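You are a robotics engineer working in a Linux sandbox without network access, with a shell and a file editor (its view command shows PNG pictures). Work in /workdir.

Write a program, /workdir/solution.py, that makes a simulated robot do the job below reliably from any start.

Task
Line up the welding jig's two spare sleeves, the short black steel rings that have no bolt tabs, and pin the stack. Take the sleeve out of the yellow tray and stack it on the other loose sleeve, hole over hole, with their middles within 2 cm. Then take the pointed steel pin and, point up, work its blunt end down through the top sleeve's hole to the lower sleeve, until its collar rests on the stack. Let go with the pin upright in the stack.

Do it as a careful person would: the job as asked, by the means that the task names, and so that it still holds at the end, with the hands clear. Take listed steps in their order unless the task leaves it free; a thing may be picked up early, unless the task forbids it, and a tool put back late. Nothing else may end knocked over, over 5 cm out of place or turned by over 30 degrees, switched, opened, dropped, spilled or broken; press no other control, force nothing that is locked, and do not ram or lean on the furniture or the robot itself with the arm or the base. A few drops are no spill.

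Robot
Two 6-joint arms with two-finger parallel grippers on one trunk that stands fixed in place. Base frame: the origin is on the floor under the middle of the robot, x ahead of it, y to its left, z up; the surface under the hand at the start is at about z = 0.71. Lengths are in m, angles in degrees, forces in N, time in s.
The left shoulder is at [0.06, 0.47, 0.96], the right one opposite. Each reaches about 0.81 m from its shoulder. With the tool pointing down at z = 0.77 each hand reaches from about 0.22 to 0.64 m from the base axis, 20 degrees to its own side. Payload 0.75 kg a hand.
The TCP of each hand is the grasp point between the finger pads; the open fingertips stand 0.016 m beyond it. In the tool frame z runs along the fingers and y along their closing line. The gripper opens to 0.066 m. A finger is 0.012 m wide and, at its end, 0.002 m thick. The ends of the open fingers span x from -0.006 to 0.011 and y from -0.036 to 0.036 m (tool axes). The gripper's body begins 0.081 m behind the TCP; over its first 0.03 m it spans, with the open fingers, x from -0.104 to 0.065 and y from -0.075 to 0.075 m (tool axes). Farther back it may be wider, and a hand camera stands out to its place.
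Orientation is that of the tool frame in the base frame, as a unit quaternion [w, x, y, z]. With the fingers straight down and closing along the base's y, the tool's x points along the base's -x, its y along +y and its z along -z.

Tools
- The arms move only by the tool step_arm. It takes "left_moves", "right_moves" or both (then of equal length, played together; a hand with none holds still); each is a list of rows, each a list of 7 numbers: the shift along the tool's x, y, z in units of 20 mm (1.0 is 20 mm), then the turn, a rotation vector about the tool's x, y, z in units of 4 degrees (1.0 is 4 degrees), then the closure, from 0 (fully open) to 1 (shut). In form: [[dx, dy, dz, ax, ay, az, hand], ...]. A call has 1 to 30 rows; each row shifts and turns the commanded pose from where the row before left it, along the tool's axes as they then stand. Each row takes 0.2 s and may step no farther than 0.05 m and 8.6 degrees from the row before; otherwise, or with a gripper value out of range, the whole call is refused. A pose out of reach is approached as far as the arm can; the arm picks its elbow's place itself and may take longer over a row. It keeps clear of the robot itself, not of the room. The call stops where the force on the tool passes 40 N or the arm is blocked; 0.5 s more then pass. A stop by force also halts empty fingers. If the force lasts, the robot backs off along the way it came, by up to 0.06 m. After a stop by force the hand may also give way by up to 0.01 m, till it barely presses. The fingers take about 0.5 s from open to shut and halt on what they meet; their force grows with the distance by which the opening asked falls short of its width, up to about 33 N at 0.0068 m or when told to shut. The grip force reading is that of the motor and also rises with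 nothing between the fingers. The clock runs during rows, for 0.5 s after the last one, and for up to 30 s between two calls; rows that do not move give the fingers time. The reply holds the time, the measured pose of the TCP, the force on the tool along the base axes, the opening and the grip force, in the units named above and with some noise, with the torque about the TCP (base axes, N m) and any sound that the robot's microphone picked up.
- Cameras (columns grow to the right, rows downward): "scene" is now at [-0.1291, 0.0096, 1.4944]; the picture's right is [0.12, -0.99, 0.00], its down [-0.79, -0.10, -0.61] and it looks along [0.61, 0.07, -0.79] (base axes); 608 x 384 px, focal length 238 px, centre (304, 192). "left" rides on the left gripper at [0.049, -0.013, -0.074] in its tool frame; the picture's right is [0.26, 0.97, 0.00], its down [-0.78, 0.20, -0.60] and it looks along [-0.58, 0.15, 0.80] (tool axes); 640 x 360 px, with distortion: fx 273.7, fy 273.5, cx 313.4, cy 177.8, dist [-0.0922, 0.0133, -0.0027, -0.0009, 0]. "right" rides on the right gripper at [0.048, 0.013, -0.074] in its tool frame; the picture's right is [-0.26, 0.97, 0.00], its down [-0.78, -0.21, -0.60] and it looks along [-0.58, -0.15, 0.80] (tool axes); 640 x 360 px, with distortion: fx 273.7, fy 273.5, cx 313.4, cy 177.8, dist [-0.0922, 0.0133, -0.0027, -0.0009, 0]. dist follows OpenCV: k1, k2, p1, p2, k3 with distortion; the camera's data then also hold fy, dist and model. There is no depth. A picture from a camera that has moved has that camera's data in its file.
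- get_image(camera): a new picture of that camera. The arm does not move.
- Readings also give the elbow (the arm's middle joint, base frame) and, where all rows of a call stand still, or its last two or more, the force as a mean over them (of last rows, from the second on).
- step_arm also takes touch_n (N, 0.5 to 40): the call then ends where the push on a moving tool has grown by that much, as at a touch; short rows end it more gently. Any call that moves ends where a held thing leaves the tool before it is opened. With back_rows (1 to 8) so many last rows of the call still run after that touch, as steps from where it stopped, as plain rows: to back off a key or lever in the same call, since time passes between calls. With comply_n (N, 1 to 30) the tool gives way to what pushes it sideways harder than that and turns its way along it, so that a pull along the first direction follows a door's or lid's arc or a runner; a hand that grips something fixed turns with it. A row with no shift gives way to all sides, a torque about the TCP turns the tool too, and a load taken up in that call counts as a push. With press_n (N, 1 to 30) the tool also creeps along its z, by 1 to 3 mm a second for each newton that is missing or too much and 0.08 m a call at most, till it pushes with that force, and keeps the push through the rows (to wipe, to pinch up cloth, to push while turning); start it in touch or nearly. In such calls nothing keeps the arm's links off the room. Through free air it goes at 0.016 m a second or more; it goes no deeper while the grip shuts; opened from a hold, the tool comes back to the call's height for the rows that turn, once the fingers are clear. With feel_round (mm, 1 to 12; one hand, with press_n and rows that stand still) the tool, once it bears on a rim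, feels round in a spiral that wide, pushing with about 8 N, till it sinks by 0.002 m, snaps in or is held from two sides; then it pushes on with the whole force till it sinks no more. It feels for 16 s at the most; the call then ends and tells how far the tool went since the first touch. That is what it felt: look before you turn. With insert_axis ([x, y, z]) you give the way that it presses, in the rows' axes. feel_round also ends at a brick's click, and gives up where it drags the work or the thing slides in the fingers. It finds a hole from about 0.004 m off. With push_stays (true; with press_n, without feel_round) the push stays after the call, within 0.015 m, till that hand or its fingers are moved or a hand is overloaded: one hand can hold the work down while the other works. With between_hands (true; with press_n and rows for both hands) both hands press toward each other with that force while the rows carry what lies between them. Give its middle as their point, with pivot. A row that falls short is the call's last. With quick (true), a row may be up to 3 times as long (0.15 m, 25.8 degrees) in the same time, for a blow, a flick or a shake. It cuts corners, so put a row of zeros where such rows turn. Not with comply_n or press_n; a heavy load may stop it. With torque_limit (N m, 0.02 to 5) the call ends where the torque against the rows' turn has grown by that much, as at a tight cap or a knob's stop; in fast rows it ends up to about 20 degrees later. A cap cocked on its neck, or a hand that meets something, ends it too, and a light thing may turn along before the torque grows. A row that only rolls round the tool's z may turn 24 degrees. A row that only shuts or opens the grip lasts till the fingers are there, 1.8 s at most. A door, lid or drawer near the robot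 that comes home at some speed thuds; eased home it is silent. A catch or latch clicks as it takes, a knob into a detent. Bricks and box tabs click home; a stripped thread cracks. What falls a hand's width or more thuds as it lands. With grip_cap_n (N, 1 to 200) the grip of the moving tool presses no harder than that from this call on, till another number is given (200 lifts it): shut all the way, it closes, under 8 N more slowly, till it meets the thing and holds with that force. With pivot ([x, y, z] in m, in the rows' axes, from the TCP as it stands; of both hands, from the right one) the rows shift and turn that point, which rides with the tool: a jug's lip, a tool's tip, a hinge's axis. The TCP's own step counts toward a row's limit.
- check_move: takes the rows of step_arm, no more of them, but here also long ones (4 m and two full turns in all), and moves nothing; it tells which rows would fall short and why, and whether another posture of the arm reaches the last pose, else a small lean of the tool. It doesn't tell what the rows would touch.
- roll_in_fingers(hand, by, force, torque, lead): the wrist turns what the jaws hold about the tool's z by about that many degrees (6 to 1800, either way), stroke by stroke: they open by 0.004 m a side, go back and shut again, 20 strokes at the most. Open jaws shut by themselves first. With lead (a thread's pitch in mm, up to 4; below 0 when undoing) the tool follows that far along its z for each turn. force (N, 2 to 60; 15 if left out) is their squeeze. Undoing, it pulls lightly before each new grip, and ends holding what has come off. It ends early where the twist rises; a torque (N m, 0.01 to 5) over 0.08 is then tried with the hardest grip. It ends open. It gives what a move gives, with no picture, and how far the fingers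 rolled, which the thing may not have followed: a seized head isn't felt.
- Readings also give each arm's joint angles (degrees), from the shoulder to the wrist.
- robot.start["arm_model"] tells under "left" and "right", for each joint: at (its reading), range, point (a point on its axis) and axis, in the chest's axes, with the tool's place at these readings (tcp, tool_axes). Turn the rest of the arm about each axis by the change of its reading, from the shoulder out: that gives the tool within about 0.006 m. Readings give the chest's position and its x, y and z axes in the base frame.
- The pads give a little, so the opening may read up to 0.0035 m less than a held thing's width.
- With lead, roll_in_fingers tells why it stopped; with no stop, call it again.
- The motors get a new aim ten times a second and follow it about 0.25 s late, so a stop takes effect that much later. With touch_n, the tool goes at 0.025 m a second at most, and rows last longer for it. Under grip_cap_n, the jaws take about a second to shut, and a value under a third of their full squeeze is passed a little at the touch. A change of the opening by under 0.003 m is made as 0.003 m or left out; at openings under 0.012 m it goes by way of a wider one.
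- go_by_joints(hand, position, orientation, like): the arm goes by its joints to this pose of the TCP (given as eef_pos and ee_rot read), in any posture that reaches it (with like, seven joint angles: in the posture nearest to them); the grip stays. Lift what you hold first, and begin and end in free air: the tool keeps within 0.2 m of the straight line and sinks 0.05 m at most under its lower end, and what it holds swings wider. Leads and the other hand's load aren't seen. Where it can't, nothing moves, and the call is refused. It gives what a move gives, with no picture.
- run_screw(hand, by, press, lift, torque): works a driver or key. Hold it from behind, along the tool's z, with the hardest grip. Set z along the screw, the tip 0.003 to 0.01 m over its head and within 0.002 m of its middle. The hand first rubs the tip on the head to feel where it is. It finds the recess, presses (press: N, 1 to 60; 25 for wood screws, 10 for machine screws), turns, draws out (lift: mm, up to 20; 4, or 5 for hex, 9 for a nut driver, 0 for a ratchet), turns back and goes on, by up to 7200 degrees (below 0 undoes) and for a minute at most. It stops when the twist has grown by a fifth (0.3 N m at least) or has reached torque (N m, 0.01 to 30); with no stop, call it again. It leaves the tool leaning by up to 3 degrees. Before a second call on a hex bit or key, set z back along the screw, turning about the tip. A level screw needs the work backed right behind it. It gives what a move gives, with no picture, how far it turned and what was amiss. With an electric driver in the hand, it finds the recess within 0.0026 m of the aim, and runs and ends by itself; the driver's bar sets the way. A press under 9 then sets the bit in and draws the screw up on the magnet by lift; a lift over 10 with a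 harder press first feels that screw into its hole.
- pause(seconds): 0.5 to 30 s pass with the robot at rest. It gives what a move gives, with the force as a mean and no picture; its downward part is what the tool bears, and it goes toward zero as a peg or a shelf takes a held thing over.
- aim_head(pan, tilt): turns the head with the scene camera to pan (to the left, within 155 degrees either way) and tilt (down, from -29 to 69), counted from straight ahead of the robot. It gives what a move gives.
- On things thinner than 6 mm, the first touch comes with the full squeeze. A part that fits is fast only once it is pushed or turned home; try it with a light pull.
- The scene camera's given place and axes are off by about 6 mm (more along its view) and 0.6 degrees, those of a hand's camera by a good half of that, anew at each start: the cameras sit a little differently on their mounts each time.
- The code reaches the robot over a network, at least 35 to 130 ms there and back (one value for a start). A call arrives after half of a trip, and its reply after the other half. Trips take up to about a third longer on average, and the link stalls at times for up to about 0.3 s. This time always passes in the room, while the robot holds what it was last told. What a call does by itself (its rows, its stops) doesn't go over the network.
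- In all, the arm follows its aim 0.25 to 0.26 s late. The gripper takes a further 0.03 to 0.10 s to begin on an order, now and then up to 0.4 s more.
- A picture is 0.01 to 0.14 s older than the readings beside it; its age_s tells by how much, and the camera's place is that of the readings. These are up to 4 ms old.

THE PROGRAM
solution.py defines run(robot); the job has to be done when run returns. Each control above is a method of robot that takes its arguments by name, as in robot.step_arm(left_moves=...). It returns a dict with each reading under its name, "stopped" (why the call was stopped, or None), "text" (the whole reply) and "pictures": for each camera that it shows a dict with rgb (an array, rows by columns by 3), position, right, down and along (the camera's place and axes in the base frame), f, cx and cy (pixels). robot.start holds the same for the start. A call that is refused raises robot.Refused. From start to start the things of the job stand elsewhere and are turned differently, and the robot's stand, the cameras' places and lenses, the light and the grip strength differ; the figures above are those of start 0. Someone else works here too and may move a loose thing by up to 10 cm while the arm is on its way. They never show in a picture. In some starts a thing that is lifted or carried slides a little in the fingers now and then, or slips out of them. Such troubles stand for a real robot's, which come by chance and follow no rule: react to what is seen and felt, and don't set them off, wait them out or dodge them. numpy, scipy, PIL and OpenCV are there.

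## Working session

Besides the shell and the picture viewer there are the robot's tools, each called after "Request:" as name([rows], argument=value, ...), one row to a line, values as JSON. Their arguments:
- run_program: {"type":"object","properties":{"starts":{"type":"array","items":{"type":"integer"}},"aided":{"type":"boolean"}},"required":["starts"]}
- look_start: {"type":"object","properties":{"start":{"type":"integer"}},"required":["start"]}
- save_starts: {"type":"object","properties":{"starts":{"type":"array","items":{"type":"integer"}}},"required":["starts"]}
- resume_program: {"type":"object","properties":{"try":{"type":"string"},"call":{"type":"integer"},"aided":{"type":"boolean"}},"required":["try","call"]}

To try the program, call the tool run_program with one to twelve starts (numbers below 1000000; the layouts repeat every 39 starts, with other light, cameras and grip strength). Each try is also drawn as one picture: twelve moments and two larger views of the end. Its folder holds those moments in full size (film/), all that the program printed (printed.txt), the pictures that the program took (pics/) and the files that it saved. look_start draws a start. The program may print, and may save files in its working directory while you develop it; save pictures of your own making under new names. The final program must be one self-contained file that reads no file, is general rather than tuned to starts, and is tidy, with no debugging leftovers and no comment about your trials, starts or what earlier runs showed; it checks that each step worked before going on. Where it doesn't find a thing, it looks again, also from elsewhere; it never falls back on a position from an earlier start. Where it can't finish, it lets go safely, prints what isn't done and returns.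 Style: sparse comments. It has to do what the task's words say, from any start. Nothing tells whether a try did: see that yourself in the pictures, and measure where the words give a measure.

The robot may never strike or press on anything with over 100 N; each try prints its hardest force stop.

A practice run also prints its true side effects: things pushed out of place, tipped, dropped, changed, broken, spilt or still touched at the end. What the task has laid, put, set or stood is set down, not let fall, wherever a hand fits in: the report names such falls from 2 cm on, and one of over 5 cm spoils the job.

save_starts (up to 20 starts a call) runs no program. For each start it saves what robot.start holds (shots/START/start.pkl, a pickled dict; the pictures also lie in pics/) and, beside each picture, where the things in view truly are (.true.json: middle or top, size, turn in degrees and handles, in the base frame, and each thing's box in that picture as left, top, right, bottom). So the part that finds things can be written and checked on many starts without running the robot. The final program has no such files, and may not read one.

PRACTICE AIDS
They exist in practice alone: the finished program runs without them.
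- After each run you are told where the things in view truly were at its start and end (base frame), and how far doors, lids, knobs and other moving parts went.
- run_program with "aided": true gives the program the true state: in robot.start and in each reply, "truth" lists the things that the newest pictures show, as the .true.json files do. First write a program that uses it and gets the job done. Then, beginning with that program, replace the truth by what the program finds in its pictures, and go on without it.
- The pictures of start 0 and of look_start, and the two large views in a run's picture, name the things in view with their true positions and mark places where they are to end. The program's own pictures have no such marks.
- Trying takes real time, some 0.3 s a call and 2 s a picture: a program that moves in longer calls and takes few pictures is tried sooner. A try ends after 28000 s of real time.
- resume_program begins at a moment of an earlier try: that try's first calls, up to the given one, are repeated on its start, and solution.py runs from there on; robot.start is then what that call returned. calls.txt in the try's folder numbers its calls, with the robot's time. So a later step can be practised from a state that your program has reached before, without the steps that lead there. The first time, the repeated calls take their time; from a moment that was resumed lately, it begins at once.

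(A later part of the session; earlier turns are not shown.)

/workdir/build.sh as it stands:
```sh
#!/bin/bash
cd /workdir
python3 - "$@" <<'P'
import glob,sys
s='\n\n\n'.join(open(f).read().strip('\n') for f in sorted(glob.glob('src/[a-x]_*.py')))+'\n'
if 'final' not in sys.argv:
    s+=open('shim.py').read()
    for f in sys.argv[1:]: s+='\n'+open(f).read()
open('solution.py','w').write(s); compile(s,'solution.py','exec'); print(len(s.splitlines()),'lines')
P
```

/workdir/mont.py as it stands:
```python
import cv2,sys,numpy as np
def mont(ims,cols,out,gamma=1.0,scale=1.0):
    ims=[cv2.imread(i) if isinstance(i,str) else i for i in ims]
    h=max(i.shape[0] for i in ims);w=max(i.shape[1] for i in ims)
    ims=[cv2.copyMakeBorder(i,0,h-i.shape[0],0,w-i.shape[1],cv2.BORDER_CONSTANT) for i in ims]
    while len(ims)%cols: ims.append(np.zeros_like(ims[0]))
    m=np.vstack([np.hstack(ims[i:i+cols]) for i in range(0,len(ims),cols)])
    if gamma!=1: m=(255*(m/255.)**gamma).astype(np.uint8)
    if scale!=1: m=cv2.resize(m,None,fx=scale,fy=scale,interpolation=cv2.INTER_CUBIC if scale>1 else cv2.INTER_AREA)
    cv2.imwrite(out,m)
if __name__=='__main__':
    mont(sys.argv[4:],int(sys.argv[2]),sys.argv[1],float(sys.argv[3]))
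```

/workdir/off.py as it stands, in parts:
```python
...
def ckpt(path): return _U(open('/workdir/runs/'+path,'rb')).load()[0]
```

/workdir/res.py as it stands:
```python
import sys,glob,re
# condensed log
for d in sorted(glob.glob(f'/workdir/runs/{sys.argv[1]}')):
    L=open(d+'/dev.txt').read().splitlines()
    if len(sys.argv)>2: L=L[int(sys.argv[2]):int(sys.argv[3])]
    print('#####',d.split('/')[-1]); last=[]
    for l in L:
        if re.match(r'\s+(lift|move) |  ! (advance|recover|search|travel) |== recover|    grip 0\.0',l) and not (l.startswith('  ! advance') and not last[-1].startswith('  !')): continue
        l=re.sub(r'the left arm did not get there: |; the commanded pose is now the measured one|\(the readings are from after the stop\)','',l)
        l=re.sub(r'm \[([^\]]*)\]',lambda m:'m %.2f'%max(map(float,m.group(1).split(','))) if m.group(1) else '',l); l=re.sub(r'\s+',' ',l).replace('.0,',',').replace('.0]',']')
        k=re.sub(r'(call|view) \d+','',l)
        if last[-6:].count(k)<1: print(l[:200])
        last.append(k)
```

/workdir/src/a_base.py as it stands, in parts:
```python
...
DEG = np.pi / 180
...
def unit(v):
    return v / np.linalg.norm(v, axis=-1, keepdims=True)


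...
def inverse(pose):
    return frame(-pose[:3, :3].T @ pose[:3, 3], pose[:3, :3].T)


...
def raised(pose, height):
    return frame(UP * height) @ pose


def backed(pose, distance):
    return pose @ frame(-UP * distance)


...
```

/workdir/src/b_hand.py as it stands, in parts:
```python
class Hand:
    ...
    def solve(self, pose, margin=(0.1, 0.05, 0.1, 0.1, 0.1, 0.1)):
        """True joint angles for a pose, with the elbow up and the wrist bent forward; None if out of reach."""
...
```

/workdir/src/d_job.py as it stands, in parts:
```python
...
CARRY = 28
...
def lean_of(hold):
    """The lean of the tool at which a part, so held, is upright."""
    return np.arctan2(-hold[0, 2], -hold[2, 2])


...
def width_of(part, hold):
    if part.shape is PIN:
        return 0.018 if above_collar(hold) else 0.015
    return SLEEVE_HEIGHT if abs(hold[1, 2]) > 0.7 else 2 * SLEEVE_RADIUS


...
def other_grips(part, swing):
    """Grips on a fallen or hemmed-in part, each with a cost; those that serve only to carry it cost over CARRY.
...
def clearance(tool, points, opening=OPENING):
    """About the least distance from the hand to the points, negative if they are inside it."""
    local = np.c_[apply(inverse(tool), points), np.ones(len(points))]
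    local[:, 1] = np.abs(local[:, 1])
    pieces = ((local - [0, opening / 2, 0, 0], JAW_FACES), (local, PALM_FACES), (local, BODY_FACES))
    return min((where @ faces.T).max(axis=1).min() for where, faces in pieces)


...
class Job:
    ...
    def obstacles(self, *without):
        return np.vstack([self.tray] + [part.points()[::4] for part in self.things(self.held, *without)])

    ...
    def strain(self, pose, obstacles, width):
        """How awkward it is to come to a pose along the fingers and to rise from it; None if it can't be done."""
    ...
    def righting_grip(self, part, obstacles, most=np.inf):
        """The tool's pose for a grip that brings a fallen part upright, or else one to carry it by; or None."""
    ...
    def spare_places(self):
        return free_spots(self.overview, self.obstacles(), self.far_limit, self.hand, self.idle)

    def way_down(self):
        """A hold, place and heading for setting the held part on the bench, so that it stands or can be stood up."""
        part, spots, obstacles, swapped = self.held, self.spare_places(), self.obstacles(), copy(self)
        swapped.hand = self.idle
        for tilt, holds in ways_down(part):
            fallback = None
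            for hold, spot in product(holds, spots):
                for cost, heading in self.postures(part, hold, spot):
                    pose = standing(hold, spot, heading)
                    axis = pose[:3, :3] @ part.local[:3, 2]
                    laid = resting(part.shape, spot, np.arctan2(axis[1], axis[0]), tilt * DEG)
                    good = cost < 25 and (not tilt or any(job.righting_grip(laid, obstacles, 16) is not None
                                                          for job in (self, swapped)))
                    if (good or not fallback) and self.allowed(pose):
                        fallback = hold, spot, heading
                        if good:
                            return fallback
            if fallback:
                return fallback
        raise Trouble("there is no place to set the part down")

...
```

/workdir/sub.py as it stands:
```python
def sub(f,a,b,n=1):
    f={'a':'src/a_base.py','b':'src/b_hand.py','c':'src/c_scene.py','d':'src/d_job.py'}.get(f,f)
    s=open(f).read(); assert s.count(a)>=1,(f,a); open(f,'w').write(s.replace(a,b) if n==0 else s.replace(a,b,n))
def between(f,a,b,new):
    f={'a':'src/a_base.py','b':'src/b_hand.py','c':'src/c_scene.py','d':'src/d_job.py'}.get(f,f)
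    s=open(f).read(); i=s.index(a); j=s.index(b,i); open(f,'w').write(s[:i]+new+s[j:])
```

Request:
run_program(starts=[206,45,13,25,33,30], aided=true)

```text
start 206: the program ran to its end; ended at 957 s after 900 calls; force stops 0; side effects: none; picture: runs/045_start206/film.png
truly, at the start (base frame, m): spare bush middle [0.23, 0.18, 0.729], turned -90.0 degrees; spare bush middle [0.344, -0.012, 0.725], turned -77.0 degrees; locating pin middle [0.43, 0.13, 0.75], turned -90.0 degrees; shim middle [0.4, -0.265, 0.711], turned -65.0 degrees; pin tray middle [0.25, 0.18, 0.727], turned -90.0 degrees; shim middle [0.51, -0.325, 0.712], turned -125.0 degrees; gusset bracket middle [0.55, 0.15, 0.728], turned -78.0 degrees; front right hand clamp middle [0.673, -0.119, 1.195], turned to -0.0 degrees (shut 0.0, open 75.0)
truly, at the end (base frame, m): spare bush middle [0.34, -0.021, 0.755], turned 27.0 degrees; spare bush middle [0.341, -0.02, 0.725], turned -80.0 degrees; locating pin middle [0.34, -0.021, 0.78], turned 166.0 degrees; pin tray middle [0.25, 0.18, 0.727], turned -90.0 degrees; shim middle [0.4, -0.265, 0.711], turned -65.0 degrees; gusset bracket middle [0.55, 0.15, 0.728], turned -78.0 degrees; shim middle [0.51, -0.325, 0.712], turned -125.0 degrees
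truly, parts that move: front right hand clamp turns from 0 (shut) to 75 (open) degrees: -0 at the start, -0 to -0 on the way, -0 at the end
{'upper': None, 'pin': 'tilt'}
advance: pretended slip
advance: the left arm did not get there: stopped in row 2 (left hand): the held thing left the tool; the commanded pose is now the measured one
advance: the pin missed the hole
Done: the sleeves are stacked and pinned.

start 45: the program ran to its end; ended at 695 s after 638 calls; force stops 0; side effects: none; picture: runs/045_start45/film.png
truly, at the start (base frame, m): spare bush middle [0.33, 0.13, 0.729], turned -90.0 degrees; spare bush middle [0.46, -0.107, 0.725], turned 0.0 degrees; locating pin middle [0.53, 0.08, 0.75], turned -90.0 degrees; pin tray middle [0.35, 0.13, 0.727], turned -90.0 degrees; shim middle [0.5, -0.315, 0.711], turned -65.0 degrees; gusset bracket middle [0.65, 0.1, 0.728], turned -78.0 degrees; shim middle [0.61, -0.375, 0.712], turned -125.0 degrees
truly, at the end (base frame, m): spare bush middle [0.458, -0.11, 0.755], turned -53.0 degrees; spare bush middle [0.46, -0.107, 0.725], turned 0.0 degrees; locating pin middle [0.458, -0.11, 0.78], turned 123.0 degrees; pin tray middle [0.35, 0.13, 0.727], turned -90.0 degrees; shim middle [0.5, -0.315, 0.711], turned -65.0 degrees; shim middle [0.61, -0.375, 0.712], turned -125.0 degrees
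{'upper': None, 'pin': 'tilt'}
advance: pretended slip
advance: a part was not found again
advance: a part is not where it was
advance: the held part is not where it was in the fingers
advance: the pin missed the hole
Done: the sleeves are stacked and pinned.

start 13: the program ran to its end; ended at 689 s after 840 calls; force stops 0; side effects: none; picture: runs/045_start13/film.png
truly, at the start (base frame, m): spare bush middle [0.23, 0.13, 0.729], turned -90.0 degrees; spare bush middle [0.228, -0.082, 0.725], turned -116.0 degrees; locating pin middle [0.43, 0.08, 0.75], turned -90.0 degrees; shim middle [0.4, -0.315, 0.711], turned -65.0 degrees; pin tray middle [0.25, 0.13, 0.727], turned -90.0 degrees; front right hand clamp middle [0.673, -0.169, 1.195], turned to -0.0 degrees (shut 0.0, open 75.0); shim middle [0.51, -0.375, 0.712], turned -125.0 degrees; gusset bracket middle [0.55, 0.1, 0.728], turned -78.0 degrees
truly, at the end (base frame, m): spare bush middle [0.228, -0.081, 0.755], turned -88.0 degrees; spare bush middle [0.228, -0.082, 0.725], turned -115.0 degrees; locating pin middle [0.228, -0.082, 0.78], turned 168.0 degrees; pin tray middle [0.25, 0.13, 0.727], turned -90.0 degrees; shim middle [0.4, -0.315, 0.711], turned -65.0 degrees; shim middle [0.51, -0.375, 0.712], turned -125.0 degrees; gusset bracket middle [0.55, 0.1, 0.728], turned -78.0 degrees
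truly, parts that move: front right hand clamp turns from 0 (shut) to 75 (open) degrees: -0 at the start, -0 to -0 on the way, -0 at the end
{'upper': None, 'pin': 'tilt'}
advance: pretended slip
advance: a part is not where it was
Done: the sleeves are stacked and pinned.

start 25: the program ran to its end; ended at 640 s after 555 calls; force stops 0; side effects: none; picture: runs/045_start25/film.png
truly, at the start (base frame, m): spare bush middle [0.33, 0.18, 0.729], turned -90.0 degrees; spare bush middle [0.421, -0.009, 0.725], turned -154.0 degrees; locating pin middle [0.53, 0.13, 0.75], turned -90.0 degrees; pin tray middle [0.35, 0.18, 0.727], turned -90.0 degrees; gusset bracket middle [0.65, 0.15, 0.728], turned -78.0 degrees; shim middle [0.5, -0.265, 0.711], turned -65.0 degrees
truly, at the end (base frame, m): spare bush middle [0.421, -0.008, 0.755], turned -94.0 degrees; spare bush middle [0.421, -0.009, 0.725], turned -154.0 degrees; locating pin middle [0.421, -0.008, 0.78], turned -134.0 degrees; pin tray middle [0.35, 0.18, 0.727], turned -90.0 degrees; shim middle [0.5, -0.265, 0.711], turned -65.0 degrees; shim middle [0.61, -0.325, 0.712], turned -125.0 degrees
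{'upper': None, 'pin': 'tilt'}
advance: pretended slip
advance: the left arm did not get there: stopped in row 4 (left hand): the held thing left the tool; the commanded pose is now the measured one
Done: the sleeves are stacked and pinned.

start 33: the program ran to its end; ended at 304 s after 279 calls; force stops 0; side effects: none; picture: runs/045_start33/film.png
truly, at the start (base frame, m): spare bush middle [0.38, 0.28, 0.729], turned -90.0 degrees; spare bush middle [0.352, -0.008, 0.725], turned 172.0 degrees; locating pin middle [0.58, 0.23, 0.75], turned -90.0 degrees; pin tray middle [0.4, 0.28, 0.727], turned -90.0 degrees; shim middle [0.55, -0.165, 0.711], turned -65.0 degrees; shim middle [0.66, -0.225, 0.712], turned -125.0 degrees; gusset bracket middle [0.7, 0.25, 0.728], turned -78.0 degrees
truly, at the end (base frame, m): spare bush middle [0.351, -0.007, 0.755], turned -148.0 degrees; spare bush middle [0.352, -0.008, 0.725], turned 172.0 degrees; locating pin middle [0.351, -0.007, 0.78], turned -144.0 degrees; pin tray middle [0.4, 0.28, 0.727], turned -90.0 degrees; shim middle [0.55, -0.165, 0.711], turned -65.0 degrees; shim middle [0.66, -0.225, 0.712], turned -125.0 degrees
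{'upper': None, 'pin': 'tilt'}
advance: pretended slip
Done: the sleeves are stacked and pinned.

start 30: the program ran to its end; ended at 470 s after 402 calls; force stops 0; side effects: none; picture: runs/045_start30/film.png
truly, at the start (base frame, m): spare bush middle [0.38, 0.08, 0.729], turned -90.0 degrees; spare bush middle [0.364, -0.138, 0.725], turned 109.0 degrees; locating pin middle [0.58, 0.03, 0.75], turned -90.0 degrees; pin tray middle [0.4, 0.08, 0.727], turned -90.0 degrees; shim middle [0.55, -0.365, 0.711], turned -65.0 degrees; gusset bracket middle [0.7, 0.05, 0.728], turned -78.0 degrees
truly, at the end (base frame, m): spare bush middle [0.366, -0.137, 0.755], turned -65.0 degrees; spare bush middle [0.364, -0.138, 0.725], turned 109.0 degrees; locating pin middle [0.366, -0.137, 0.78], turned -85.0 degrees; pin tray middle [0.4, 0.08, 0.727], turned -90.0 degrees; shim middle [0.55, -0.365, 0.711], turned -65.0 degrees; gusset bracket middle [0.7, 0.05, 0.728], turned -78.0 degrees; gusset bracket middle [0.6, 0.59, 0.758], turned -90.0 degrees; shim middle [0.66, -0.425, 0.712], turned -125.0 degrees
{'upper': None, 'pin': 'tilt'}
advance: pretended slip
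Done: the sleeves are stacked and pinned.
```

```bash
cd /workdir; for s in 206 45; do python3 res.py 045_start$s | grep -E -v "^ v[0-9]+ (pin|upper|lower)|^== adv|sightings|^ grip|^ sink" | sed -n '9,$p' | cut -c1-135; done
```

```text
 v17 held [ 7.4 0.1 22.3] ax [13.5 -0.1] m 0.96 gap 0.0425 z 756.6
 v18 held [ 7.2 0.1 22.7] ax [14. -0.3] m 0.96 gap 0.0425 z 742.1
 v19 held [ 7.2 0.1 22.5] ax [14. -0.2] m 0.91 gap 0.0425 z 736.7
 let go at [336.27 -17.25 736.74] [-0. 0. 1.]
plan left (18, -43.6)
 v24 held [19. 0.3 56. ] ax [17.7 -0. ] m 0.98 gap 0.0168 z 748.7
plan left (17.7, -55.5)
dropped pin [('spare bush', [0.344, -0.012, 0.755], 0), ('spare bush', [0.344, -0.012, 0.725], 0), ('locating pin', [0.384, 0.029, 0.72
 ! advance pretended slip view 24 call 129
search pin [377. 23. 717.] [ 0.94 -0.29 -0.15] 0.0 view 31
hand right
hand left
 ! lift stopped in row 2 (left hand): the held thing left the tool view 36 call 217
 ! advance stopped in row 2 (left hand): the held thing left the tool view 36 call 217
search pin [395. 11. 718.] [ 0.99 0.07 -0.14] 0.0 view 43
hand right
hand left
 v49 held [12.7 2.7 8.5] ax [87.1 -8.9] m 0.72 gap 0.0149 z 734.6
put_aside pin
 way down lean -12 [0.33 0.05 0.71] heading -77 axis [ 0.06 -0.99 -0.16]
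 let go at [327.12 84.52 718.46] [ 0.06 -0.99 -0.16]
search pin [338. 31. 716.] [ 0.29 -0.94 -0.15] 0.0 view 56
hand right
hand left
 v62 held [16.7 0.1 0.8] ax [97.4 -0.2] m 0.93 gap 0.0126 z 740.0
put_aside pin
 way down lean 4 [0.33 0.05 0.71] heading -87 axis [ 0.04 -1. -0.06]
 let go at [329.4 84.74 722.59] [ 0.05 -1. -0.06]
search pin [332. 39. 717.] [ 0.05 -0.99 -0.14] 0.0 view 69
hand right
hand left
 v75 held [16. 0.2 -0. ] ax [99.5 -0.1] m 0.99 gap 0.0126 z 741.3
put_aside pin
 way down lean 4 [0.33 0.05 0.71] heading -87 axis [ 0.04 -0.99 -0.1 ]
 let go at [329.4 83.65 723.41] [ 0.04 -0.99 -0.09]
search pin [331. 42. 718.] [ 0.04 -0.99 -0.14] 0.0 view 82
 v88 held [51.4 0.4 45.5] ax [56. -0.2] m 0.99 gap 0.0169 z 740.1
plan left (56, -130.4)
 v89 held [51.8 0.4 45.1] ax [56.5 -0.1] m 0.88 gap 0.0169 z 808.7
 v90 held [51.7 0.3 45.2] ax [56.3 -0.1] m 0.93 gap 0.0169 z 784.1
 v91 held [51.7 0.4 45.3] ax [56.2 -0.1] m 0.97 gap 0.0169 z 772.1
 ! advance the pin missed the hole view 91 call 694
 v92 held [51.7 0.5 45.2] ax [56.3 -0.2] m 0.92 gap 0.0169 z 786.3
put_aside pin
 way down lean 56 [ 0.43 -0.06 0.71] heading -105 axis [-0. -0. 1.]
 let go at [430.83 -61.4 706.24] [0. 0. 1.]
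search pin [431. -60. 746.] [-0. 0. 1.] 0.0 view 95
plan left (22, -81.0)
 v99 held [10. 0.1 22.7] ax [21.6 0.2] m 0.70 gap 0.0397 z 751.9
plan left (21.6, -60.5)
 v100 held [10.7 0. 24.2] ax [19.9 -0. ] m 0.91 gap 0.0395 z 770.7
 v101 held [10.2 0.1 24.7] ax [19.6 0.2] m 0.91 gap 0.0395 z 751.5
 v102 held [10.2 0.1 24.7] ax [19.6 0.2] m 0.94 gap 0.0395 z 742.9
 v103 held [10.3 0.1 24.8] ax [19.9 0.1] m 0.87 gap 0.0395 z 736.6
 let go at [332. -26.72 736.63] [-0. 0. 1.]
plan left (26, -55.0)
 v108 held [25.7 0.1 51.8] ax [26.1 0.2] m 0.99 gap 0.0168 z 721.8
plan left (26.1, -61.3)
 v109 held [25.8 0.1 51.7] ax [26.1 0.2] m 1.00 gap 0.0169 z 805.0
 v110 held [25.7 0.1 51.8] ax [25.8 0.2] m 1.00 gap 0.0169 z 783.3
 v111 held [25.6 0.1 51.8] ax [25.8 0.2] m 1.00 gap 0.0169 z 773.8
 v112 held [25.5 0.1 51.9] ax [25.6 0.2] m 1.00 gap 0.0169 z 736.4
 let go at [332.02 -26.62 736.35] [0. 0. 1.]
 v17 held [14.3 0.2 18.4] ax [41.8 0.2] m 0.99 gap 0.0394 z 760.7
 v18 held [14.3 0.2 18.4] ax [41.8 0.2] m 1.00 gap 0.0394 z 750.4
 v19 held [14.5 0.3 18.2] ax [42.1 0.2] m 0.95 gap 0.0394 z 743.7
 let go at [475.37 -98.95 743.67] [ 0. -0. 1.]
plan left (46, -8.2)
 v24 held [39. -0. 41.5] ax [46.1 0.9] m 0.95 gap 0.0170 z 754.0
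plan left (46.1, -21.8)
TEXT ['heard: thud']
dropped pin [('spare bush', [0.46, -0.108, 0.755], 0), ('spare bush', [0.46, -0.107, 0.725], 0), ('locating pin', [0.571, 0.029, 0.722]
 ! advance pretended slip view 24 call 122
hand right
 ! advance a part was not found again view 44 call 179
cal True [ 0. -0.09 0.02 -3.71 1.19 -1.74]
shift [ 8.89 21.35 -1.59]
search pin [587. 39. 723.] [ 0.95 -0.26 -0.15] 0.0 view 59
hand left
hand right
 ! advance a part is not where it was view 64 call 234
search pin [587. 38. 721.] [ 0.97 -0.21 -0.13] 0.0 view 80
hand right
hand left
 ! track_held the held part is not where it was in the fingers view 86 call 328
 ! advance the held part is not where it was in the fingers view 86 call 328
put_aside pin
 way down lean -12 [ 0.37 -0.02 0.71] heading -168 axis [-0.96 -0.21 -0.16]
 let go at [404.75 -15.08 728.09] [-0.96 -0.21 -0.17]
search pin [375. -20. 720.] [-0.97 -0.2 -0.13] 0.0 view 93
 v99 held [-30.4 0.6 55.5] ax [-39.3 0.2] m 0.97 gap 0.0170 z 764.5
put_aside pin
 way down lean -39 [ 0.37 -0.02 0.71] heading 52 axis [ 0. -0. 1.]
 let go at [370.79 -21.79 710.67] [-0. 0. 1.]
search pin [372. -22. 749.] [-0. 0. 1.] 0.0 view 106
plan left (46, -7.6)
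 v110 held [42.5 2.2 42.7] ax [45.6 -1.9] m 0.95 gap 0.0167 z 727.2
plan left (45.6, -53.9)
 v111 held [42.9 2.2 42.5] ax [46.1 -1.9] m 0.96 gap 0.0167 z 800.5
 v112 held [42.8 2.1 42.5] ax [46. -1.8] m 0.94 gap 0.0167 z 792.4
 v113 held [43.2 2. 42.3] ax [46.5 -1.6] m 0.97 gap 0.0167 z 779.3
 ! advance the pin missed the hole view 113 call 576
 v114 held [42.9 2. 42.5] ax [46. -1.6] m 0.96 gap 0.0167 z 787.6
plan left (46, -53.9)
 v115 held [43. 1.9 42.5] ax [46.3 -1.5] m 0.93 gap 0.0167 z 814.6
 v116 held [42.7 2. 42.9] ax [45.7 -1.6] m 0.93 gap 0.0167 z 791.2
 v117 held [43.2 1.8 42.3] ax [46.5 -1.4] m 0.97 gap 0.0167 z 778.7
 v118 held [43.1 0.8 42.4] ax [46.1 -0.2] m 0.93 gap 0.0167 z 744.2
 let go at [ 474.22 -102.6 744.23] [0.01 0.02 1. ]
```

```bash
cd /workdir && ls runs/045_start206 | tr '\n' ' '; sed -n '/^def free_spots/,$p' src/c_scene.py; grep -n "== advance\|way down\|search pin\|^hand" runs/045_start206/dev.txt | sed -n 8,50p | cut -c1-120
```

```text
calls.txt ck_0.pkl ck_117.pkl ck_134.pkl ck_166.pkl ck_222.pkl ck_25.pkl ck_257.pkl ck_291.pkl ck_338.pkl ck_370.pkl ck_423.pkl ck_461.pkl ck_494.pkl ck_54.pkl ck_543.pkl ck_580.pkl ck_613.pkl ck_663.pkl ck_708.pkl ck_737.pkl ck_749.pkl ck_778.pkl ck_811.pkl ck_83.pkl ck_837.pkl ck_899.pkl dev.txt film film.png log.pkl mov.pkl pics printed.txt solution.py def free_spots(views, obstacles, far_limit, hand, other):
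    """Bare places on the bench that one hand reaches with ease, and the other at all; best first."""
    top = TopView(views, "shade", (0.45, 0.0), 0.25, 0.0)
    distance = np.hypot(top.X, top.Y)
    rough = np.abs(top.mean(distance < 0.003) - top.mean(distance < 0.01)) > 0.06
    room = cv2.distanceTransform(np.uint8(~rough & (top.known > 0.5)), cv2.DIST_L2, 5)[::5, ::5].ravel() * top.CELL
    spots = top.grid[::5, ::5].reshape(-1, 3)
    room = np.minimum(room + 0.02, cdist(spots[:, :2], obstacles[:, :2]).min(axis=1))
    near, far = cdist([hand.shoulder[:2], other.shoulder[:2]], spots[:, :2])
    score = (np.minimum(room, 0.08) - 0.2 * np.abs(near - 0.48) - 0.3 * np.maximum(far - 0.66, 0)
             - 0.5 * np.abs(spots[:, 0] - np.clip(spots[:, 0], 0.33, far_limit - 0.03)))
    found = [spots[score.argmax()]]
    for index in np.argsort(-score):
        if room[index] > 0.04 and score[index] > 0 and len(found) < 6 and cdist([spots[index]], found).min() > 0.055:
            found.append(spots[index])
    return found
54:== advance, call 166
55:hand right
56:hand left
73:== advance, call 222
75:search pin [395.  11. 718.] [ 0.99  0.07 -0.14] 0.0 view 43
76:== advance, call 257
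77:hand right
78:hand left
91:== advance, call 291
93:  way down lean -12 [0.33 0.05 0.71] heading -77 axis [ 0.06 -0.99 -0.16]
97:== advance, call 338
99:search pin [338.  31. 716.] [ 0.29 -0.94 -0.15] 0.0 view 56
100:== advance, call 370
101:hand right
102:hand left
115:== advance, call 423
117:  way down lean 4 [0.33 0.05 0.71] heading -87 axis [ 0.04 -1.   -0.06]
121:== advance, call 461
123:search pin [332.  39. 717.] [ 0.05 -0.99 -0.14] 0.0 view 69
124:== advance, call 494
125:hand right
126:hand left
139:== advance, call 543
141:  way down lean 4 [0.33 0.05 0.71] heading -87 axis [ 0.04 -0.99 -0.1 ]
145:== advance, call 580
147:search pin [331.  42. 718.] [ 0.04 -0.99 -0.14] 0.0 view 82
148:== advance, call 613
164:== advance, call 663
182:== advance, call 708
184:  way down lean 56 [ 0.43 -0.06  0.71] heading -105 axis [-0. -0.  1.]
188:== advance, call 737
190:search pin [431. -60. 746.] [-0.  0.  1.] 0.0 view 95
191:== advance, call 749
202:== advance, call 778
217:== advance, call 811
228:== advance, call 837
248:== advance, call 899
```

```bash
cd /workdir && cat > t55.py <<'P'
from off import *
for c in (370,494,613):
    j=ckpt('045_start206/ck_%d.pkl'%c); p=j.pin; ob=j.obstacles(p)
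    print(c,p.middle*1e3,p.axis,'swing',np.degrees(j.swing),'stack',j.lower.foot*1e3,'failed',len(j.failed_grips))
    for side in (0,1):
        o=[]
        for cost,pose in other_grips(p,j.swing):
            if cost<CARRY:
                w=width_of(p,inverse(pose)@p.pose); s=j.strain(pose,ob,w)
                if s is not None:
                    poses=[pose, backed(pose, 0.035), backed(pose, 0.07), raised(pose, 0.06)]; js=[j.hand.solve(q) for q in poses]
                    o.append((round(cost+s,1),round(cost,1),'ang %.0f'%np.degrees(np.arccos(-pose[:3,2]@p.axis)),'st %.3f room %.0f q4 %.0f q5 %.0f'%(max(map(j.hand.stretch,poses)),1e3*min(clearance(q,ob,w+.014) for q in poses),np.degrees(min(q[4] for q in js if q is not None)),np.degrees(js[0][5]))))
        print(' ',j.hand.side,[tuple(map(str,x)) for x in sorted(o)[:3]]); j.hand,j.idle=j.idle,j.hand
j=ckpt('045_start206/ck_423.pkl'); print(np.array(j.spare_places()))
P
python3 t55.py
```

```text
370 [337.78  31.25 716.32] [ 0.29 -0.94 -0.15] swing 46.0 stack [335.92 -17.05 706.96] failed 0
  left []
  right []
494 [331.5   38.6  717.18] [ 0.05 -0.99 -0.14] swing 46.0 stack [335.92 -17.05 706.96] failed 0
  left [('33.0', '20.4', 'ang 98', 'st 0.510 room 1 q4 49 q5 3'), ('42.8', '14.4', 'ang 98', 'st 0.510 room -1 q4 49 q5 -17'), ('42.8', '14.4', 'ang 98', 'st 0.557 room -1 q4 68 q5 -35')]
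  right [('40.9', '20.4', 'ang 98', 'st 0.540 room 1 q4 54 q5 141'), ('53.0', '14.4', 'ang 98', 'st 0.539 room -1 q4 54 q5 161'), ('60.6', '12.0', 'ang 98', 'st 0.560 room -2 q4 64 q5 148')]
613 [331.11  41.71 717.59] [ 0.04 -0.99 -0.14] swing 46.0 stack [335.92 -17.05 706.96] failed 0
  left [('21.6', '14.1', 'ang 98', 'st 0.507 room 2 q4 48 q5 -17'), ('21.9', '14.1', 'ang 98', 'st 0.555 room 2 q4 67 q5 -36'), ('24.1', '11.7', 'ang 98', 'st 0.526 room 1 q4 56 q5 -29')]
  right [('31.8', '14.1', 'ang 98', 'st 0.542 room 2 q4 55 q5 161'), ('32.3', '20.1', 'ang 98', 'st 0.543 room 4 q4 55 q5 141'), ('32.9', '11.7', 'ang 98', 'st 0.562 room 1 q4 64 q5 148')]
[[ 0.43 -0.06  0.71]
 [ 0.33 -0.12  0.71]
 [ 0.39 -0.1   0.71]
 [ 0.33  0.05  0.71]
 [ 0.37 -0.16  0.71]
 [ 0.24  0.02  0.71]]
```

```bash
cd /workdir && python3 - <<'P'
from sub import *
sub('d','''            for hold, spot in product(holds, spots):
''','''            for hold, spot in product(holds, spots):
                crowded = obstacles + 0.01 * unit(spot - obstacles) * [1, 1, 0]  # the part may settle off its spot
''')
sub('d','job.righting_grip(laid, obstacles, 16)','job.righting_grip(laid, crowded, 18)')
P
cat > t56.py <<'P'
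from off import *
import re
for run in sorted(glob.glob('runs/045_start*')):
    T=open(run+'/dev.txt').read()
    for c,old in re.findall(r'== advance, call (\d+)\nput_aside pin\n\s+(way down[^\n]*)',T):
        j=ckpt('%s/ck_%s.pkl'%(run[5:],c))
        if abs(lean_of(j.held.local))<62*DEG: continue
        t=time.time(); r=j.way_down()
        print(run[5:],c,old,'=> lean %.0f'%np.degrees(lean_of(r[0])),r[1],'heading %.0f'%np.degrees(r[2]),'%.0fs'%(time.time()-t),flush=True)
P
python3 t56.py;  for s in 13 25 30; do python3 res.py 045_start$s | grep -E -v "^ v[0-9]+ (pin|upper|lower)|^== adv|sightings|^ grip|^ sink|let go" | sed -n '/dropped/,$p' | cut -c1-110 | head -n -4; done
```

```text
045_start13 438 way down lean 28 [ 0.36 -0.1   0.71] heading 92 axis [ 0.04 -0.98 -0.19] => lean 28 [ 0.36 -0.1   0.71] heading 92 1s
045_start206 291 way down lean -12 [0.33 0.05 0.71] heading -77 axis [ 0.06 -0.99 -0.16] => lean -12 [0.33 0.05 0.71] heading -7 2s
045_start206 423 way down lean 4 [0.33 0.05 0.71] heading -87 axis [ 0.04 -1.   -0.06] => lean 4 [0.33 0.05 0.71] heading -7 1s
045_start206 543 way down lean 4 [0.33 0.05 0.71] heading -87 axis [ 0.04 -0.99 -0.1 ] => lean 4 [0.33 0.05 0.71] heading -7 1s
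045_start25 238 way down lean 65 [ 0.41 -0.14  0.71] heading 135 axis [-0.  0.  1.] => lean 65 [ 0.41 -0.14  0.71] heading 135 0s
045_start30 227 way down lean 28 [ 0.44 -0.07  0.71] heading 126 axis [ 0.58 -0.8  -0.11] => lean 28 [ 0.44 -0.07  0.71] heading 126 0s
dropped pin [('spare bush', [0.228, -0.083, 0.755], 0), ('locating pin', [0.267, -0.102, 0.722], 98)]
 ! advance pretended slip view 24 call 309
search pin [ 259. -106. 719.] [-0.34 -0.93 -0.15] 0.0 view 34
hand right
cal True [-0. -0.04 -0.2 2.33 2.64 5.89]
shift [ 5.47 -8.75 0.3 ]
 v52 held [-48.1 -0.3 30.6] ax [-72.7 -0.4] m 0.88 gap 0.0170 z 775.7
put_aside pin
 way down lean 28 [ 0.36 -0.1 0.71] heading 92 axis [ 0.04 -0.98 -0.19]
search pin [ 361. -104. 719.] [ 0.05 -0.99 -0.14] 0.0 view 66
hand left
hand right
 ! advance a part is not where it was view 67 call 547
search pin [ 362. -104. 720.] [ 0.06 -0.99 -0.14] 0.0 view 81
hand left
hand right
 v87 held [-32.6 -0.2 52.3] ax [-41.2 -0.4] m 0.97 gap 0.0170 z 768.5
put_aside pin
 way down lean -41 [ 0.36 -0.1 0.71] heading -28 axis [-0. -0. 1.]
search pin [362. -98. 747.] [-0. 0. 1.] 0.0 view 94
hand left
plan left (26, -62.0)
 v98 held [28.1 0.4 53.4] ax [25.6 0.2] m 0.99 gap 0.0170 z 720.6
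plan left (25.6, -73.9)
dropped pin [('spare bush', [0.421, -0.01, 0.755], 0), ('spare bush', [0.421, -0.009, 0.725], 0), ('locating p
 ! advance pretended slip view 24 call 134
search pin [463. -17. 718.] [ 0.75 -0.64 -0.16] 0.0 view 29
hand right
cal True [ 0. -0.01 0.35 2.77 1.43 2.01]
shift [ 8.42 -16.45 3.38]
 v47 held [54.6 -0.4 38.7] ax [64.6 0.1] m 0.94 gap 0.0168 z 766.6
put_aside pin
 way down lean 65 [ 0.41 -0.14 0.71] heading 135 axis [-0. 0. 1.]
search pin [ 410. -139. 749.] [-0. -0. 1.] 0.0 view 54
hand left
plan left (42, -50.1)
 v58 held [40.1 -1. 45.2] ax [42.1 1.8] m 1.00 gap 0.0168 z 724.9
plan left (42.1, -33.8)
 ! move stopped in row 4 (left hand): the held thing left the tool view 58 call 329
 ! advance stopped in row 4 (left hand): the held thing left the tool view 58 call 329
search pin [ 352. -144. 718.] [-0.98 -0.14 -0.15] 0.0 view 61
hand right
 v67 held [-35.4 -0.3 51.9] ax [-43.7 -0. ] m 1.00 gap 0.0168 z 760.9
put_aside pin
 way down lean -44 [ 0.41 -0.14 0.71] heading -105 axis [-0. -0. 1.]
search pin [ 411. -139. 749.] [-0. 0. 1.] 0.0 view 74
hand left
plan left (42, -60.0)
 v78 held [39. 0.7 45. ] ax [42.8 -0.2] m 0.95 gap 0.0168 z 724.6
plan left (42.8, -73.8)
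dropped pin [('spare bush', [0.365, -0.137, 0.755], 0), ('spare bush', [0.364, -0.138, 0.725], 0), ('locating 
 ! advance pretended slip view 24 call 123
search pin [ 645. -141. 721.] [-0.97 -0.18 -0.14] 0.0 view 28
hand right
cal True [-0. 0.03 0.1 -0.48 -3.14 0.95]
shift [-10.89 -0.69 1.86]
 v46 held [-48.1 -0.5 32.6] ax [-68.3 -0.3] m 0.97 gap 0.0168 z 791.1
put_aside pin
 way down lean 28 [ 0.44 -0.07 0.71] heading 126 axis [ 0.58 -0.8 -0.11]
search pin [446. -76. 722.] [ 0.58 -0.8 -0.14] 0.0 view 53
hand left
hand right
 v59 held [16.1 -0.5 69.3] ax [ 9.3 -0.1] m 0.90 gap 0.0168 z 736.5
plan right (9.3, 46.5)
```

```bash
cd /workdir && ./build.sh
```

```text
1510 lines
```

Request:
run_program(starts=[209,210,211,212,213,215,216,217,218,219,220,221])

```text
start 209: the program ran to its end; ended at 172 s after 167 calls; force stops 0; side effects: none; picture: runs/046_start209/film.png
truly, at the start (base frame, m): spare bush middle [0.28, 0.23, 0.729], turned -90.0 degrees; spare bush middle [0.36, -0.058, 0.725], turned -121.0 degrees; locating pin middle [0.48, 0.18, 0.75], turned -90.0 degrees; pin tray middle [0.3, 0.23, 0.727], turned -90.0 degrees; shim middle [0.45, -0.215, 0.711], turned -65.0 degrees; gusset bracket middle [0.6, 0.2, 0.728], turned -78.0 degrees; shim middle [0.56, -0.275, 0.712], turned -125.0 degrees
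truly, at the end (base frame, m): spare bush middle [0.359, -0.059, 0.755], turned -43.0 degrees; spare bush middle [0.36, -0.058, 0.725], turned -120.0 degrees; locating pin middle [0.359, -0.059, 0.78], turned -119.0 degrees; shim middle [0.45, -0.215, 0.711], turned -65.0 degrees; pin tray middle [0.3, 0.23, 0.727], turned -90.0 degrees; shim middle [0.56, -0.275, 0.712], turned -125.0 degrees; gusset bracket middle [0.6, 0.2, 0.728], turned -78.0 degrees
Done: the sleeves are stacked and pinned.

start 210: the program ran to its end; ended at 176 s after 169 calls; force stops 0; side effects: none; picture: runs/046_start210/film.png
truly, at the start (base frame, m): spare bush middle [0.28, 0.23, 0.729], turned -90.0 degrees; spare bush middle [0.306, -0.03, 0.725], turned 135.0 degrees; locating pin middle [0.48, 0.18, 0.75], turned -90.0 degrees; pin tray middle [0.3, 0.23, 0.727], turned -90.0 degrees; shim middle [0.45, -0.215, 0.711], turned -65.0 degrees; gusset bracket middle [0.6, 0.2, 0.728], turned -78.0 degrees; shim middle [0.56, -0.275, 0.712], turned -125.0 degrees
truly, at the end (base frame, m): spare bush middle [0.305, -0.031, 0.755], turned -64.0 degrees; spare bush middle [0.306, -0.03, 0.725], turned 135.0 degrees; locating pin middle [0.305, -0.031, 0.78], turned -127.0 degrees; pin tray middle [0.3, 0.23, 0.727], turned -90.0 degrees; shim middle [0.45, -0.215, 0.711], turned -65.0 degrees; shim middle [0.56, -0.275, 0.712], turned -125.0 degrees
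Done: the sleeves are stacked and pinned.

start 211: the program ran to its end; ended at 232 s after 228 calls; force stops 0; side effects: none; picture: runs/046_start211/film.png
truly, at the start (base frame, m): spare bush middle [0.33, 0.23, 0.729], turned -90.0 degrees; spare bush middle [0.434, -0.074, 0.725], turned 101.0 degrees; locating pin middle [0.53, 0.18, 0.75], turned -90.0 degrees; pin tray middle [0.35, 0.23, 0.727], turned -90.0 degrees; shim middle [0.5, -0.215, 0.711], turned -65.0 degrees; gusset bracket middle [0.65, 0.2, 0.728], turned -78.0 degrees; shim middle [0.61, -0.275, 0.712], turned -125.0 degrees
truly, at the end (base frame, m): spare bush middle [0.432, -0.076, 0.755], turned -54.0 degrees; spare bush middle [0.434, -0.074, 0.725], turned 101.0 degrees; locating pin middle [0.432, -0.076, 0.78], turned -137.0 degrees; shim middle [0.5, -0.215, 0.711], turned -65.0 degrees; shim middle [0.61, -0.275, 0.712], turned -125.0 degrees; pin tray middle [0.351, 0.23, 0.727], turned -90.0 degrees
advance: the left arm did not get there: stopped in row 4 (left hand): the held thing left the tool; the commanded pose is now the measured one
Done: the sleeves are stacked and pinned.

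start 212: the program ran to its end; ended at 182 s after 167 calls; force stops 0; side effects: none; picture: runs/046_start212/film.png
truly, at the start (base frame, m): spare bush middle [0.28, 0.23, 0.729], turned -90.0 degrees; spare bush middle [0.273, 0.044, 0.725], turned -144.0 degrees; locating pin middle [0.48, 0.18, 0.75], turned -90.0 degrees; pin tray middle [0.3, 0.23, 0.727], turned -90.0 degrees; gusset bracket middle [0.6, 0.2, 0.728], turned -78.0 degrees; shim middle [0.45, -0.215, 0.711], turned -65.0 degrees; shim middle [0.56, -0.275, 0.712], turned -125.0 degrees; gusset bracket middle [0.5, 0.74, 0.758], turned -90.0 degrees
truly, at the end (base frame, m): spare bush middle [0.273, 0.044, 0.755], turned -61.0 degrees; spare bush middle [0.273, 0.044, 0.725], turned -144.0 degrees; locating pin middle [0.273, 0.045, 0.78], turned -119.0 degrees; pin tray middle [0.3, 0.23, 0.727], turned -90.0 degrees; shim middle [0.45, -0.215, 0.711], turned -65.0 degrees; gusset bracket middle [0.6, 0.2, 0.728], turned -78.0 degrees; shim middle [0.56, -0.275, 0.712], turned -125.0 degrees
Done: the sleeves are stacked and pinned.

start 213: the program ran to its end; ended at 173 s after 161 calls; force stops 0; side effects: none; picture: runs/046_start213/film.png
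truly, at the start (base frame, m): spare bush middle [0.33, 0.23, 0.729], turned -90.0 degrees; spare bush middle [0.31, 0.065, 0.725], turned -171.0 degrees; locating pin middle [0.53, 0.18, 0.75], turned -90.0 degrees; pin tray middle [0.35, 0.23, 0.727], turned -90.0 degrees; shim middle [0.5, -0.215, 0.711], turned -65.0 degrees; gusset bracket middle [0.65, 0.2, 0.728], turned -78.0 degrees
truly, at the end (base frame, m): spare bush middle [0.309, 0.063, 0.755], turned -100.0 degrees; spare bush middle [0.31, 0.064, 0.725], turned -171.0 degrees; locating pin middle [0.309, 0.063, 0.78], turned -116.0 degrees; pin tray middle [0.35, 0.23, 0.727], turned -90.0 degrees; shim middle [0.5, -0.215, 0.711], turned -65.0 degrees; gusset bracket middle [0.65, 0.2, 0.728], turned -78.0 degrees; shim middle [0.61, -0.275, 0.712], turned -125.0 degrees
Done: the sleeves are stacked and pinned.

start 215: the program ran to its end; ended at 186 s after 172 calls; force stops 0; side effects: none; picture: runs/046_start215/film.png
truly, at the start (base frame, m): spare bush middle [0.33, 0.18, 0.729], turned -90.0 degrees; spare bush middle [0.41, 0.067, 0.725], turned 176.0 degrees; locating pin middle [0.53, 0.13, 0.75], turned -90.0 degrees; pin tray middle [0.35, 0.18, 0.727], turned -90.0 degrees; shim middle [0.5, -0.265, 0.711], turned -65.0 degrees; gusset bracket middle [0.65, 0.15, 0.728], turned -78.0 degrees
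truly, at the end (base frame, m): spare bush middle [0.409, 0.068, 0.755], turned -106.0 degrees; spare bush middle [0.41, 0.067, 0.725], turned 176.0 degrees; locating pin middle [0.409, 0.069, 0.78], turned -103.0 degrees; pin tray middle [0.35, 0.18, 0.727], turned -90.0 degrees; gusset bracket middle [0.65, 0.15, 0.728], turned -78.0 degrees; shim middle [0.5, -0.265, 0.711], turned -65.0 degrees; shim middle [0.61, -0.325, 0.712], turned -125.0 degrees
Done: the sleeves are stacked and pinned.

start 216: the program ran to its end; ended at 166 s after 160 calls; force stops 0; side effects: none; picture: runs/046_start216/film.png
truly, at the start (base frame, m): spare bush middle [0.33, 0.23, 0.729], turned -90.0 degrees; spare bush middle [0.39, 0.034, 0.725], turned 34.0 degrees; locating pin middle [0.53, 0.18, 0.75], turned -90.0 degrees; pin tray middle [0.35, 0.23, 0.727], turned -90.0 degrees; shim middle [0.5, -0.215, 0.711], turned -65.0 degrees; gusset bracket middle [0.65, 0.2, 0.728], turned -78.0 degrees; shim middle [0.61, -0.275, 0.712], turned -125.0 degrees
truly, at the end (base frame, m): spare bush middle [0.39, 0.033, 0.755], turned -93.0 degrees; spare bush middle [0.39, 0.034, 0.725], turned 34.0 degrees; locating pin middle [0.39, 0.033, 0.78], turned -111.0 degrees; pin tray middle [0.35, 0.23, 0.727], turned -90.0 degrees; shim middle [0.5, -0.215, 0.711], turned -65.0 degrees; gusset bracket middle [0.65, 0.2, 0.728], turned -78.0 degrees; shim middle [0.61, -0.275, 0.712], turned -125.0 degrees
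Done: the sleeves are stacked and pinned.

start 217: the program ran to its end; ended at 181 s after 166 calls; force stops 0; side effects: none; picture: runs/046_start217/film.png
truly, at the start (base frame, m): spare bush middle [0.33, 0.23, 0.729], turned -90.0 degrees; spare bush middle [0.334, 0.011, 0.725], turned -36.0 degrees; locating pin middle [0.53, 0.18, 0.75], turned -90.0 degrees; pin tray middle [0.35, 0.23, 0.727], turned -90.0 degrees; gusset bracket middle [0.65, 0.2, 0.728], turned -78.0 degrees; shim middle [0.5, -0.215, 0.711], turned -65.0 degrees
truly, at the end (base frame, m): spare bush middle [0.334, 0.011, 0.755], turned -66.0 degrees; spare bush middle [0.334, 0.011, 0.725], turned -36.0 degrees; locating pin middle [0.333, 0.011, 0.78], turned -119.0 degrees; pin tray middle [0.35, 0.23, 0.727], turned -90.0 degrees; shim middle [0.5, -0.215, 0.711], turned -65.0 degrees; gusset bracket middle [0.65, 0.2, 0.728], turned -78.0 degrees; shim middle [0.61, -0.275, 0.712], turned -125.0 degrees
Done: the sleeves are stacked and pinned.

start 218: the program ran to its end; ended at 191 s after 174 calls; force stops 0; side effects: none; picture: runs/046_start218/film.png
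truly, at the start (base frame, m): spare bush middle [0.43, 0.23, 0.729], turned -90.0 degrees; spare bush middle [0.421, -0.059, 0.725], turned 48.0 degrees; locating pin middle [0.63, 0.18, 0.75], turned -90.0 degrees; pin tray middle [0.45, 0.23, 0.727], turned -90.0 degrees; gusset bracket middle [0.75, 0.2, 0.728], turned -78.0 degrees; shim middle [0.6, -0.215, 0.711], turned -65.0 degrees
truly, at the end (base frame, m): spare bush middle [0.423, -0.061, 0.755], turned -146.0 degrees; spare bush middle [0.421, -0.059, 0.725], turned 48.0 degrees; locating pin middle [0.423, -0.062, 0.78], turned -119.0 degrees; shim middle [0.6, -0.215, 0.711], turned -65.0 degrees; pin tray middle [0.45, 0.23, 0.727], turned -90.0 degrees; shim middle [0.71, -0.275, 0.712], turned -125.0 degrees
Done: the sleeves are stacked and pinned.

start 219: the program ran to its end; ended at 189 s after 170 calls; force stops 0; side effects: none; picture: runs/046_start219/film.png
truly, at the start (base frame, m): spare bush middle [0.33, 0.23, 0.729], turned -90.0 degrees; spare bush middle [0.425, -0.087, 0.725], turned -15.0 degrees; locating pin middle [0.53, 0.18, 0.75], turned -90.0 degrees; pin tray middle [0.35, 0.23, 0.727], turned -90.0 degrees; shim middle [0.5, -0.215, 0.711], turned -65.0 degrees; gusset bracket middle [0.65, 0.2, 0.728], turned -78.0 degrees; shim middle [0.61, -0.275, 0.712], turned -125.0 degrees
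truly, at the end (base frame, m): spare bush middle [0.424, -0.088, 0.755], turned -54.0 degrees; spare bush middle [0.425, -0.087, 0.725], turned -15.0 degrees; locating pin middle [0.423, -0.087, 0.78], turned -138.0 degrees; shim middle [0.5, -0.215, 0.711], turned -65.0 degrees; shim middle [0.61, -0.275, 0.712], turned -125.0 degrees; pin tray middle [0.35, 0.23, 0.727], turned -90.0 degrees; gusset bracket middle [0.65, 0.2, 0.728], turned -78.0 degrees
Done: the sleeves are stacked and pinned.

start 220: the program ran to its end; ended at 183 s after 172 calls; force stops 0; side effects: none; picture: runs/046_start220/film.png
truly, at the start (base frame, m): spare bush middle [0.33, 0.18, 0.729], turned -90.0 degrees; spare bush middle [0.421, -0.009, 0.725], turned -154.0 degrees; locating pin middle [0.53, 0.13, 0.75], turned -90.0 degrees; pin tray middle [0.35, 0.18, 0.727], turned -90.0 degrees; gusset bracket middle [0.65, 0.15, 0.728], turned -78.0 degrees; gusset bracket middle [0.55, 0.69, 0.758], turned -90.0 degrees; shim middle [0.5, -0.265, 0.711], turned -65.0 degrees
truly, at the end (base frame, m): spare bush middle [0.42, -0.01, 0.755], turned -97.0 degrees; spare bush middle [0.421, -0.009, 0.725], turned -154.0 degrees; locating pin middle [0.42, -0.01, 0.78], turned -101.0 degrees; pin tray middle [0.35, 0.18, 0.727], turned -90.0 degrees; shim middle [0.5, -0.265, 0.711], turned -65.0 degrees; gusset bracket middle [0.65, 0.15, 0.728], turned -78.0 degrees; shim middle [0.61, -0.325, 0.712], turned -125.0 degrees
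Done: the sleeves are stacked and pinned.

start 221: the program ran to its end; ended at 182 s after 173 calls; force stops 0; side effects: none; picture: runs/046_start221/film.png
truly, at the start (base frame, m): spare bush middle [0.28, 0.18, 0.729], turned -90.0 degrees; spare bush middle [0.428, -0.074, 0.725], turned 43.0 degrees; locating pin middle [0.48, 0.13, 0.75], turned -90.0 degrees; pin tray middle [0.3, 0.18, 0.727], turned -90.0 degrees; shim middle [0.45, -0.265, 0.711], turned -65.0 degrees; gusset bracket middle [0.6, 0.15, 0.728], turned -78.0 degrees; shim middle [0.56, -0.325, 0.712], turned -125.0 degrees
truly, at the end (base frame, m): spare bush middle [0.427, -0.073, 0.755], turned -43.0 degrees; spare bush middle [0.428, -0.074, 0.725], turned 43.0 degrees; locating pin middle [0.427, -0.072, 0.78], turned -128.0 degrees; shim middle [0.45, -0.265, 0.711], turned -65.0 degrees; pin tray middle [0.3, 0.18, 0.727], turned -90.0 degrees; gusset bracket middle [0.6, 0.15, 0.728], turned -78.0 degrees; shim middle [0.56, -0.325, 0.712], turned -125.0 degrees
Done: the sleeves are stacked and pinned.
```

```bash
cd /workdir && ./build.sh final && awk 'length>120{print FILENAME": "FNR}' solution.py; grep -n -i -E "open\(|pickle|truth|debug|start [0-9]|trial|todo|print\(" solution.py; python3 - <<'P'
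import ast,re
s=open('/workdir/solution.py').read(); t=ast.parse(s)
names=[n.name for n in ast.walk(t) if isinstance(n,(ast.FunctionDef,ast.ClassDef))]
names+=[x.id for n in t.body if isinstance(n,ast.Assign) for g in n.targets for x in ast.walk(g) if isinstance(x,ast.Name)]
names+=[a.asname or a.name for n in t.body if isinstance(n,(ast.Import,ast.ImportFrom)) for a in n.names]
print('unused:',[n for n in names if len(re.findall(r'\b'+n+r'\b',s))<2 and n!='run'])
P
diff <(cat src_bak5/*.py) <(cat src/*.py) | grep '^>' | cut -c1-130; md5sum solution.py
```

```text
1455 lines
1437:            print(f"{step.__name__}: {trouble}")
1449:        print("Done: the sleeves are stacked and pinned.")
1454:        print("Not done: the sleeves are", "stacked but not pinned." if job.stacked() else "not stacked or pinned.")
unused: []
>     REACH, EASY_REACH = 0.596, 0.565  # from shoulder to wrist; on a straighter arm, friction reads as a large force
>         self.calibrated, self.view, self.free_lag, self.reach = False, None, 0.4 * DEG, self.REACH
>                 if "force" in str(reply["stopped"]) and self.stretch(self.pose) > self.EASY_REACH:
>                     self.reach = self.EASY_REACH
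>     """A layer's values on circles close around a ring; NaN where the bench is unseen or near another part."""
>     points = ring.foot + np.array([circle(radius, 0.005, 90) for radius in np.arange(0.023, 0.0345, 0.001)])
>     values, weight = evidence(views, points, layer, [ring, *parts])
>     apart = [np.linalg.norm(points - part.foot, axis=-1) > 0.038
>     return np.where(np.all([weight > 0.2, *apart], axis=0), values, np.nan)
>     """Whether bolt tabs, black and sharper than a shadow, lie around a ring, or too little is seen there to tell."""
>     shades = np.log(surroundings(ring, views, "shade", parts) + 0.01)
>     steps = np.abs(shades - np.roll(shades, 3, axis=1))
>     if np.isfinite(steps).sum() < 270:
>         return True
>     return np.nanmedian(shades) - np.nanpercentile(shades, 3) > 0.8 and np.nanpercentile(steps, 95) > 0.55
>     return np.isfinite(yellow).sum() > 100 and np.nanmean(yellow) > 0.6
> STEPS, SETBACKS = 90, 24
> def other_grips(part, swing):
>     """Grips on a fallen or hemmed-in part, each with a cost; those that serve only to carry it cost over CARRY.
> 
>     Held lightly above its collar, the pin swings toward upright by itself, by about swing.
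>     """
>         doubt = (max(angle - 70, 0) / 10) ** 2
>             angle = angle - swing / DEG if height > COLLAR_TOP else 90
>         cost = (max(angle - 44, 0) / 4) ** 2 + doubt if angle < 61 else CARRY + (lean / 20) ** 2
>         self.tray, self.far_limit, self.swing = np.array([TABLE * UP]), 0.48, 46 * DEG
>         if stretch > hand.reach or headroom < -0.004:
>                   (stretch - 0.555) / 0.012, (stretch - 0.57) / 0.004,
>                   (0.014 - min(room, headroom)) / 0.005, (0.003 - room) / 0.001]
>         for cost, pose in other_grips(part, self.swing):
>                 crowded = obstacles + 0.01 * unit(spot - obstacles) * [1, 1, 0]  # the part may settle off its spot
>                     good = cost < 25 and (not tilt or any(job.righting_grip(laid, crowded, 18) is not None
>             self.swing_up(level)
>         else:
>             self.hoist(level)
> 
>     def swing_up(self, level):
>         """Lift the lying pin in a light grip, so that its blunt end swings down, and see how far it does."""
>         hand, pin, axis = self.hand, self.pin, self.pin.local[:3, 2]
>         hand.grip(0, LIGHT)
>         hand.lift(PAD, 0.055)
>         hand.grip(0)
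>         pin.local = turn_about(PAD, [0, np.sign(axis[0]) * self.swing, 0]) @ pin.local
>         self.swing = norm(turn_between(axis, pin.local[:3, 2]))
>         if self.held and isinstance(trouble, BadHold):
>         elif self.held:
>         elif hand.closure == 1:
>             hand.grip(OPENING)
2bd584a6e46d53338726ca4a5644bfc3  solution.py
```

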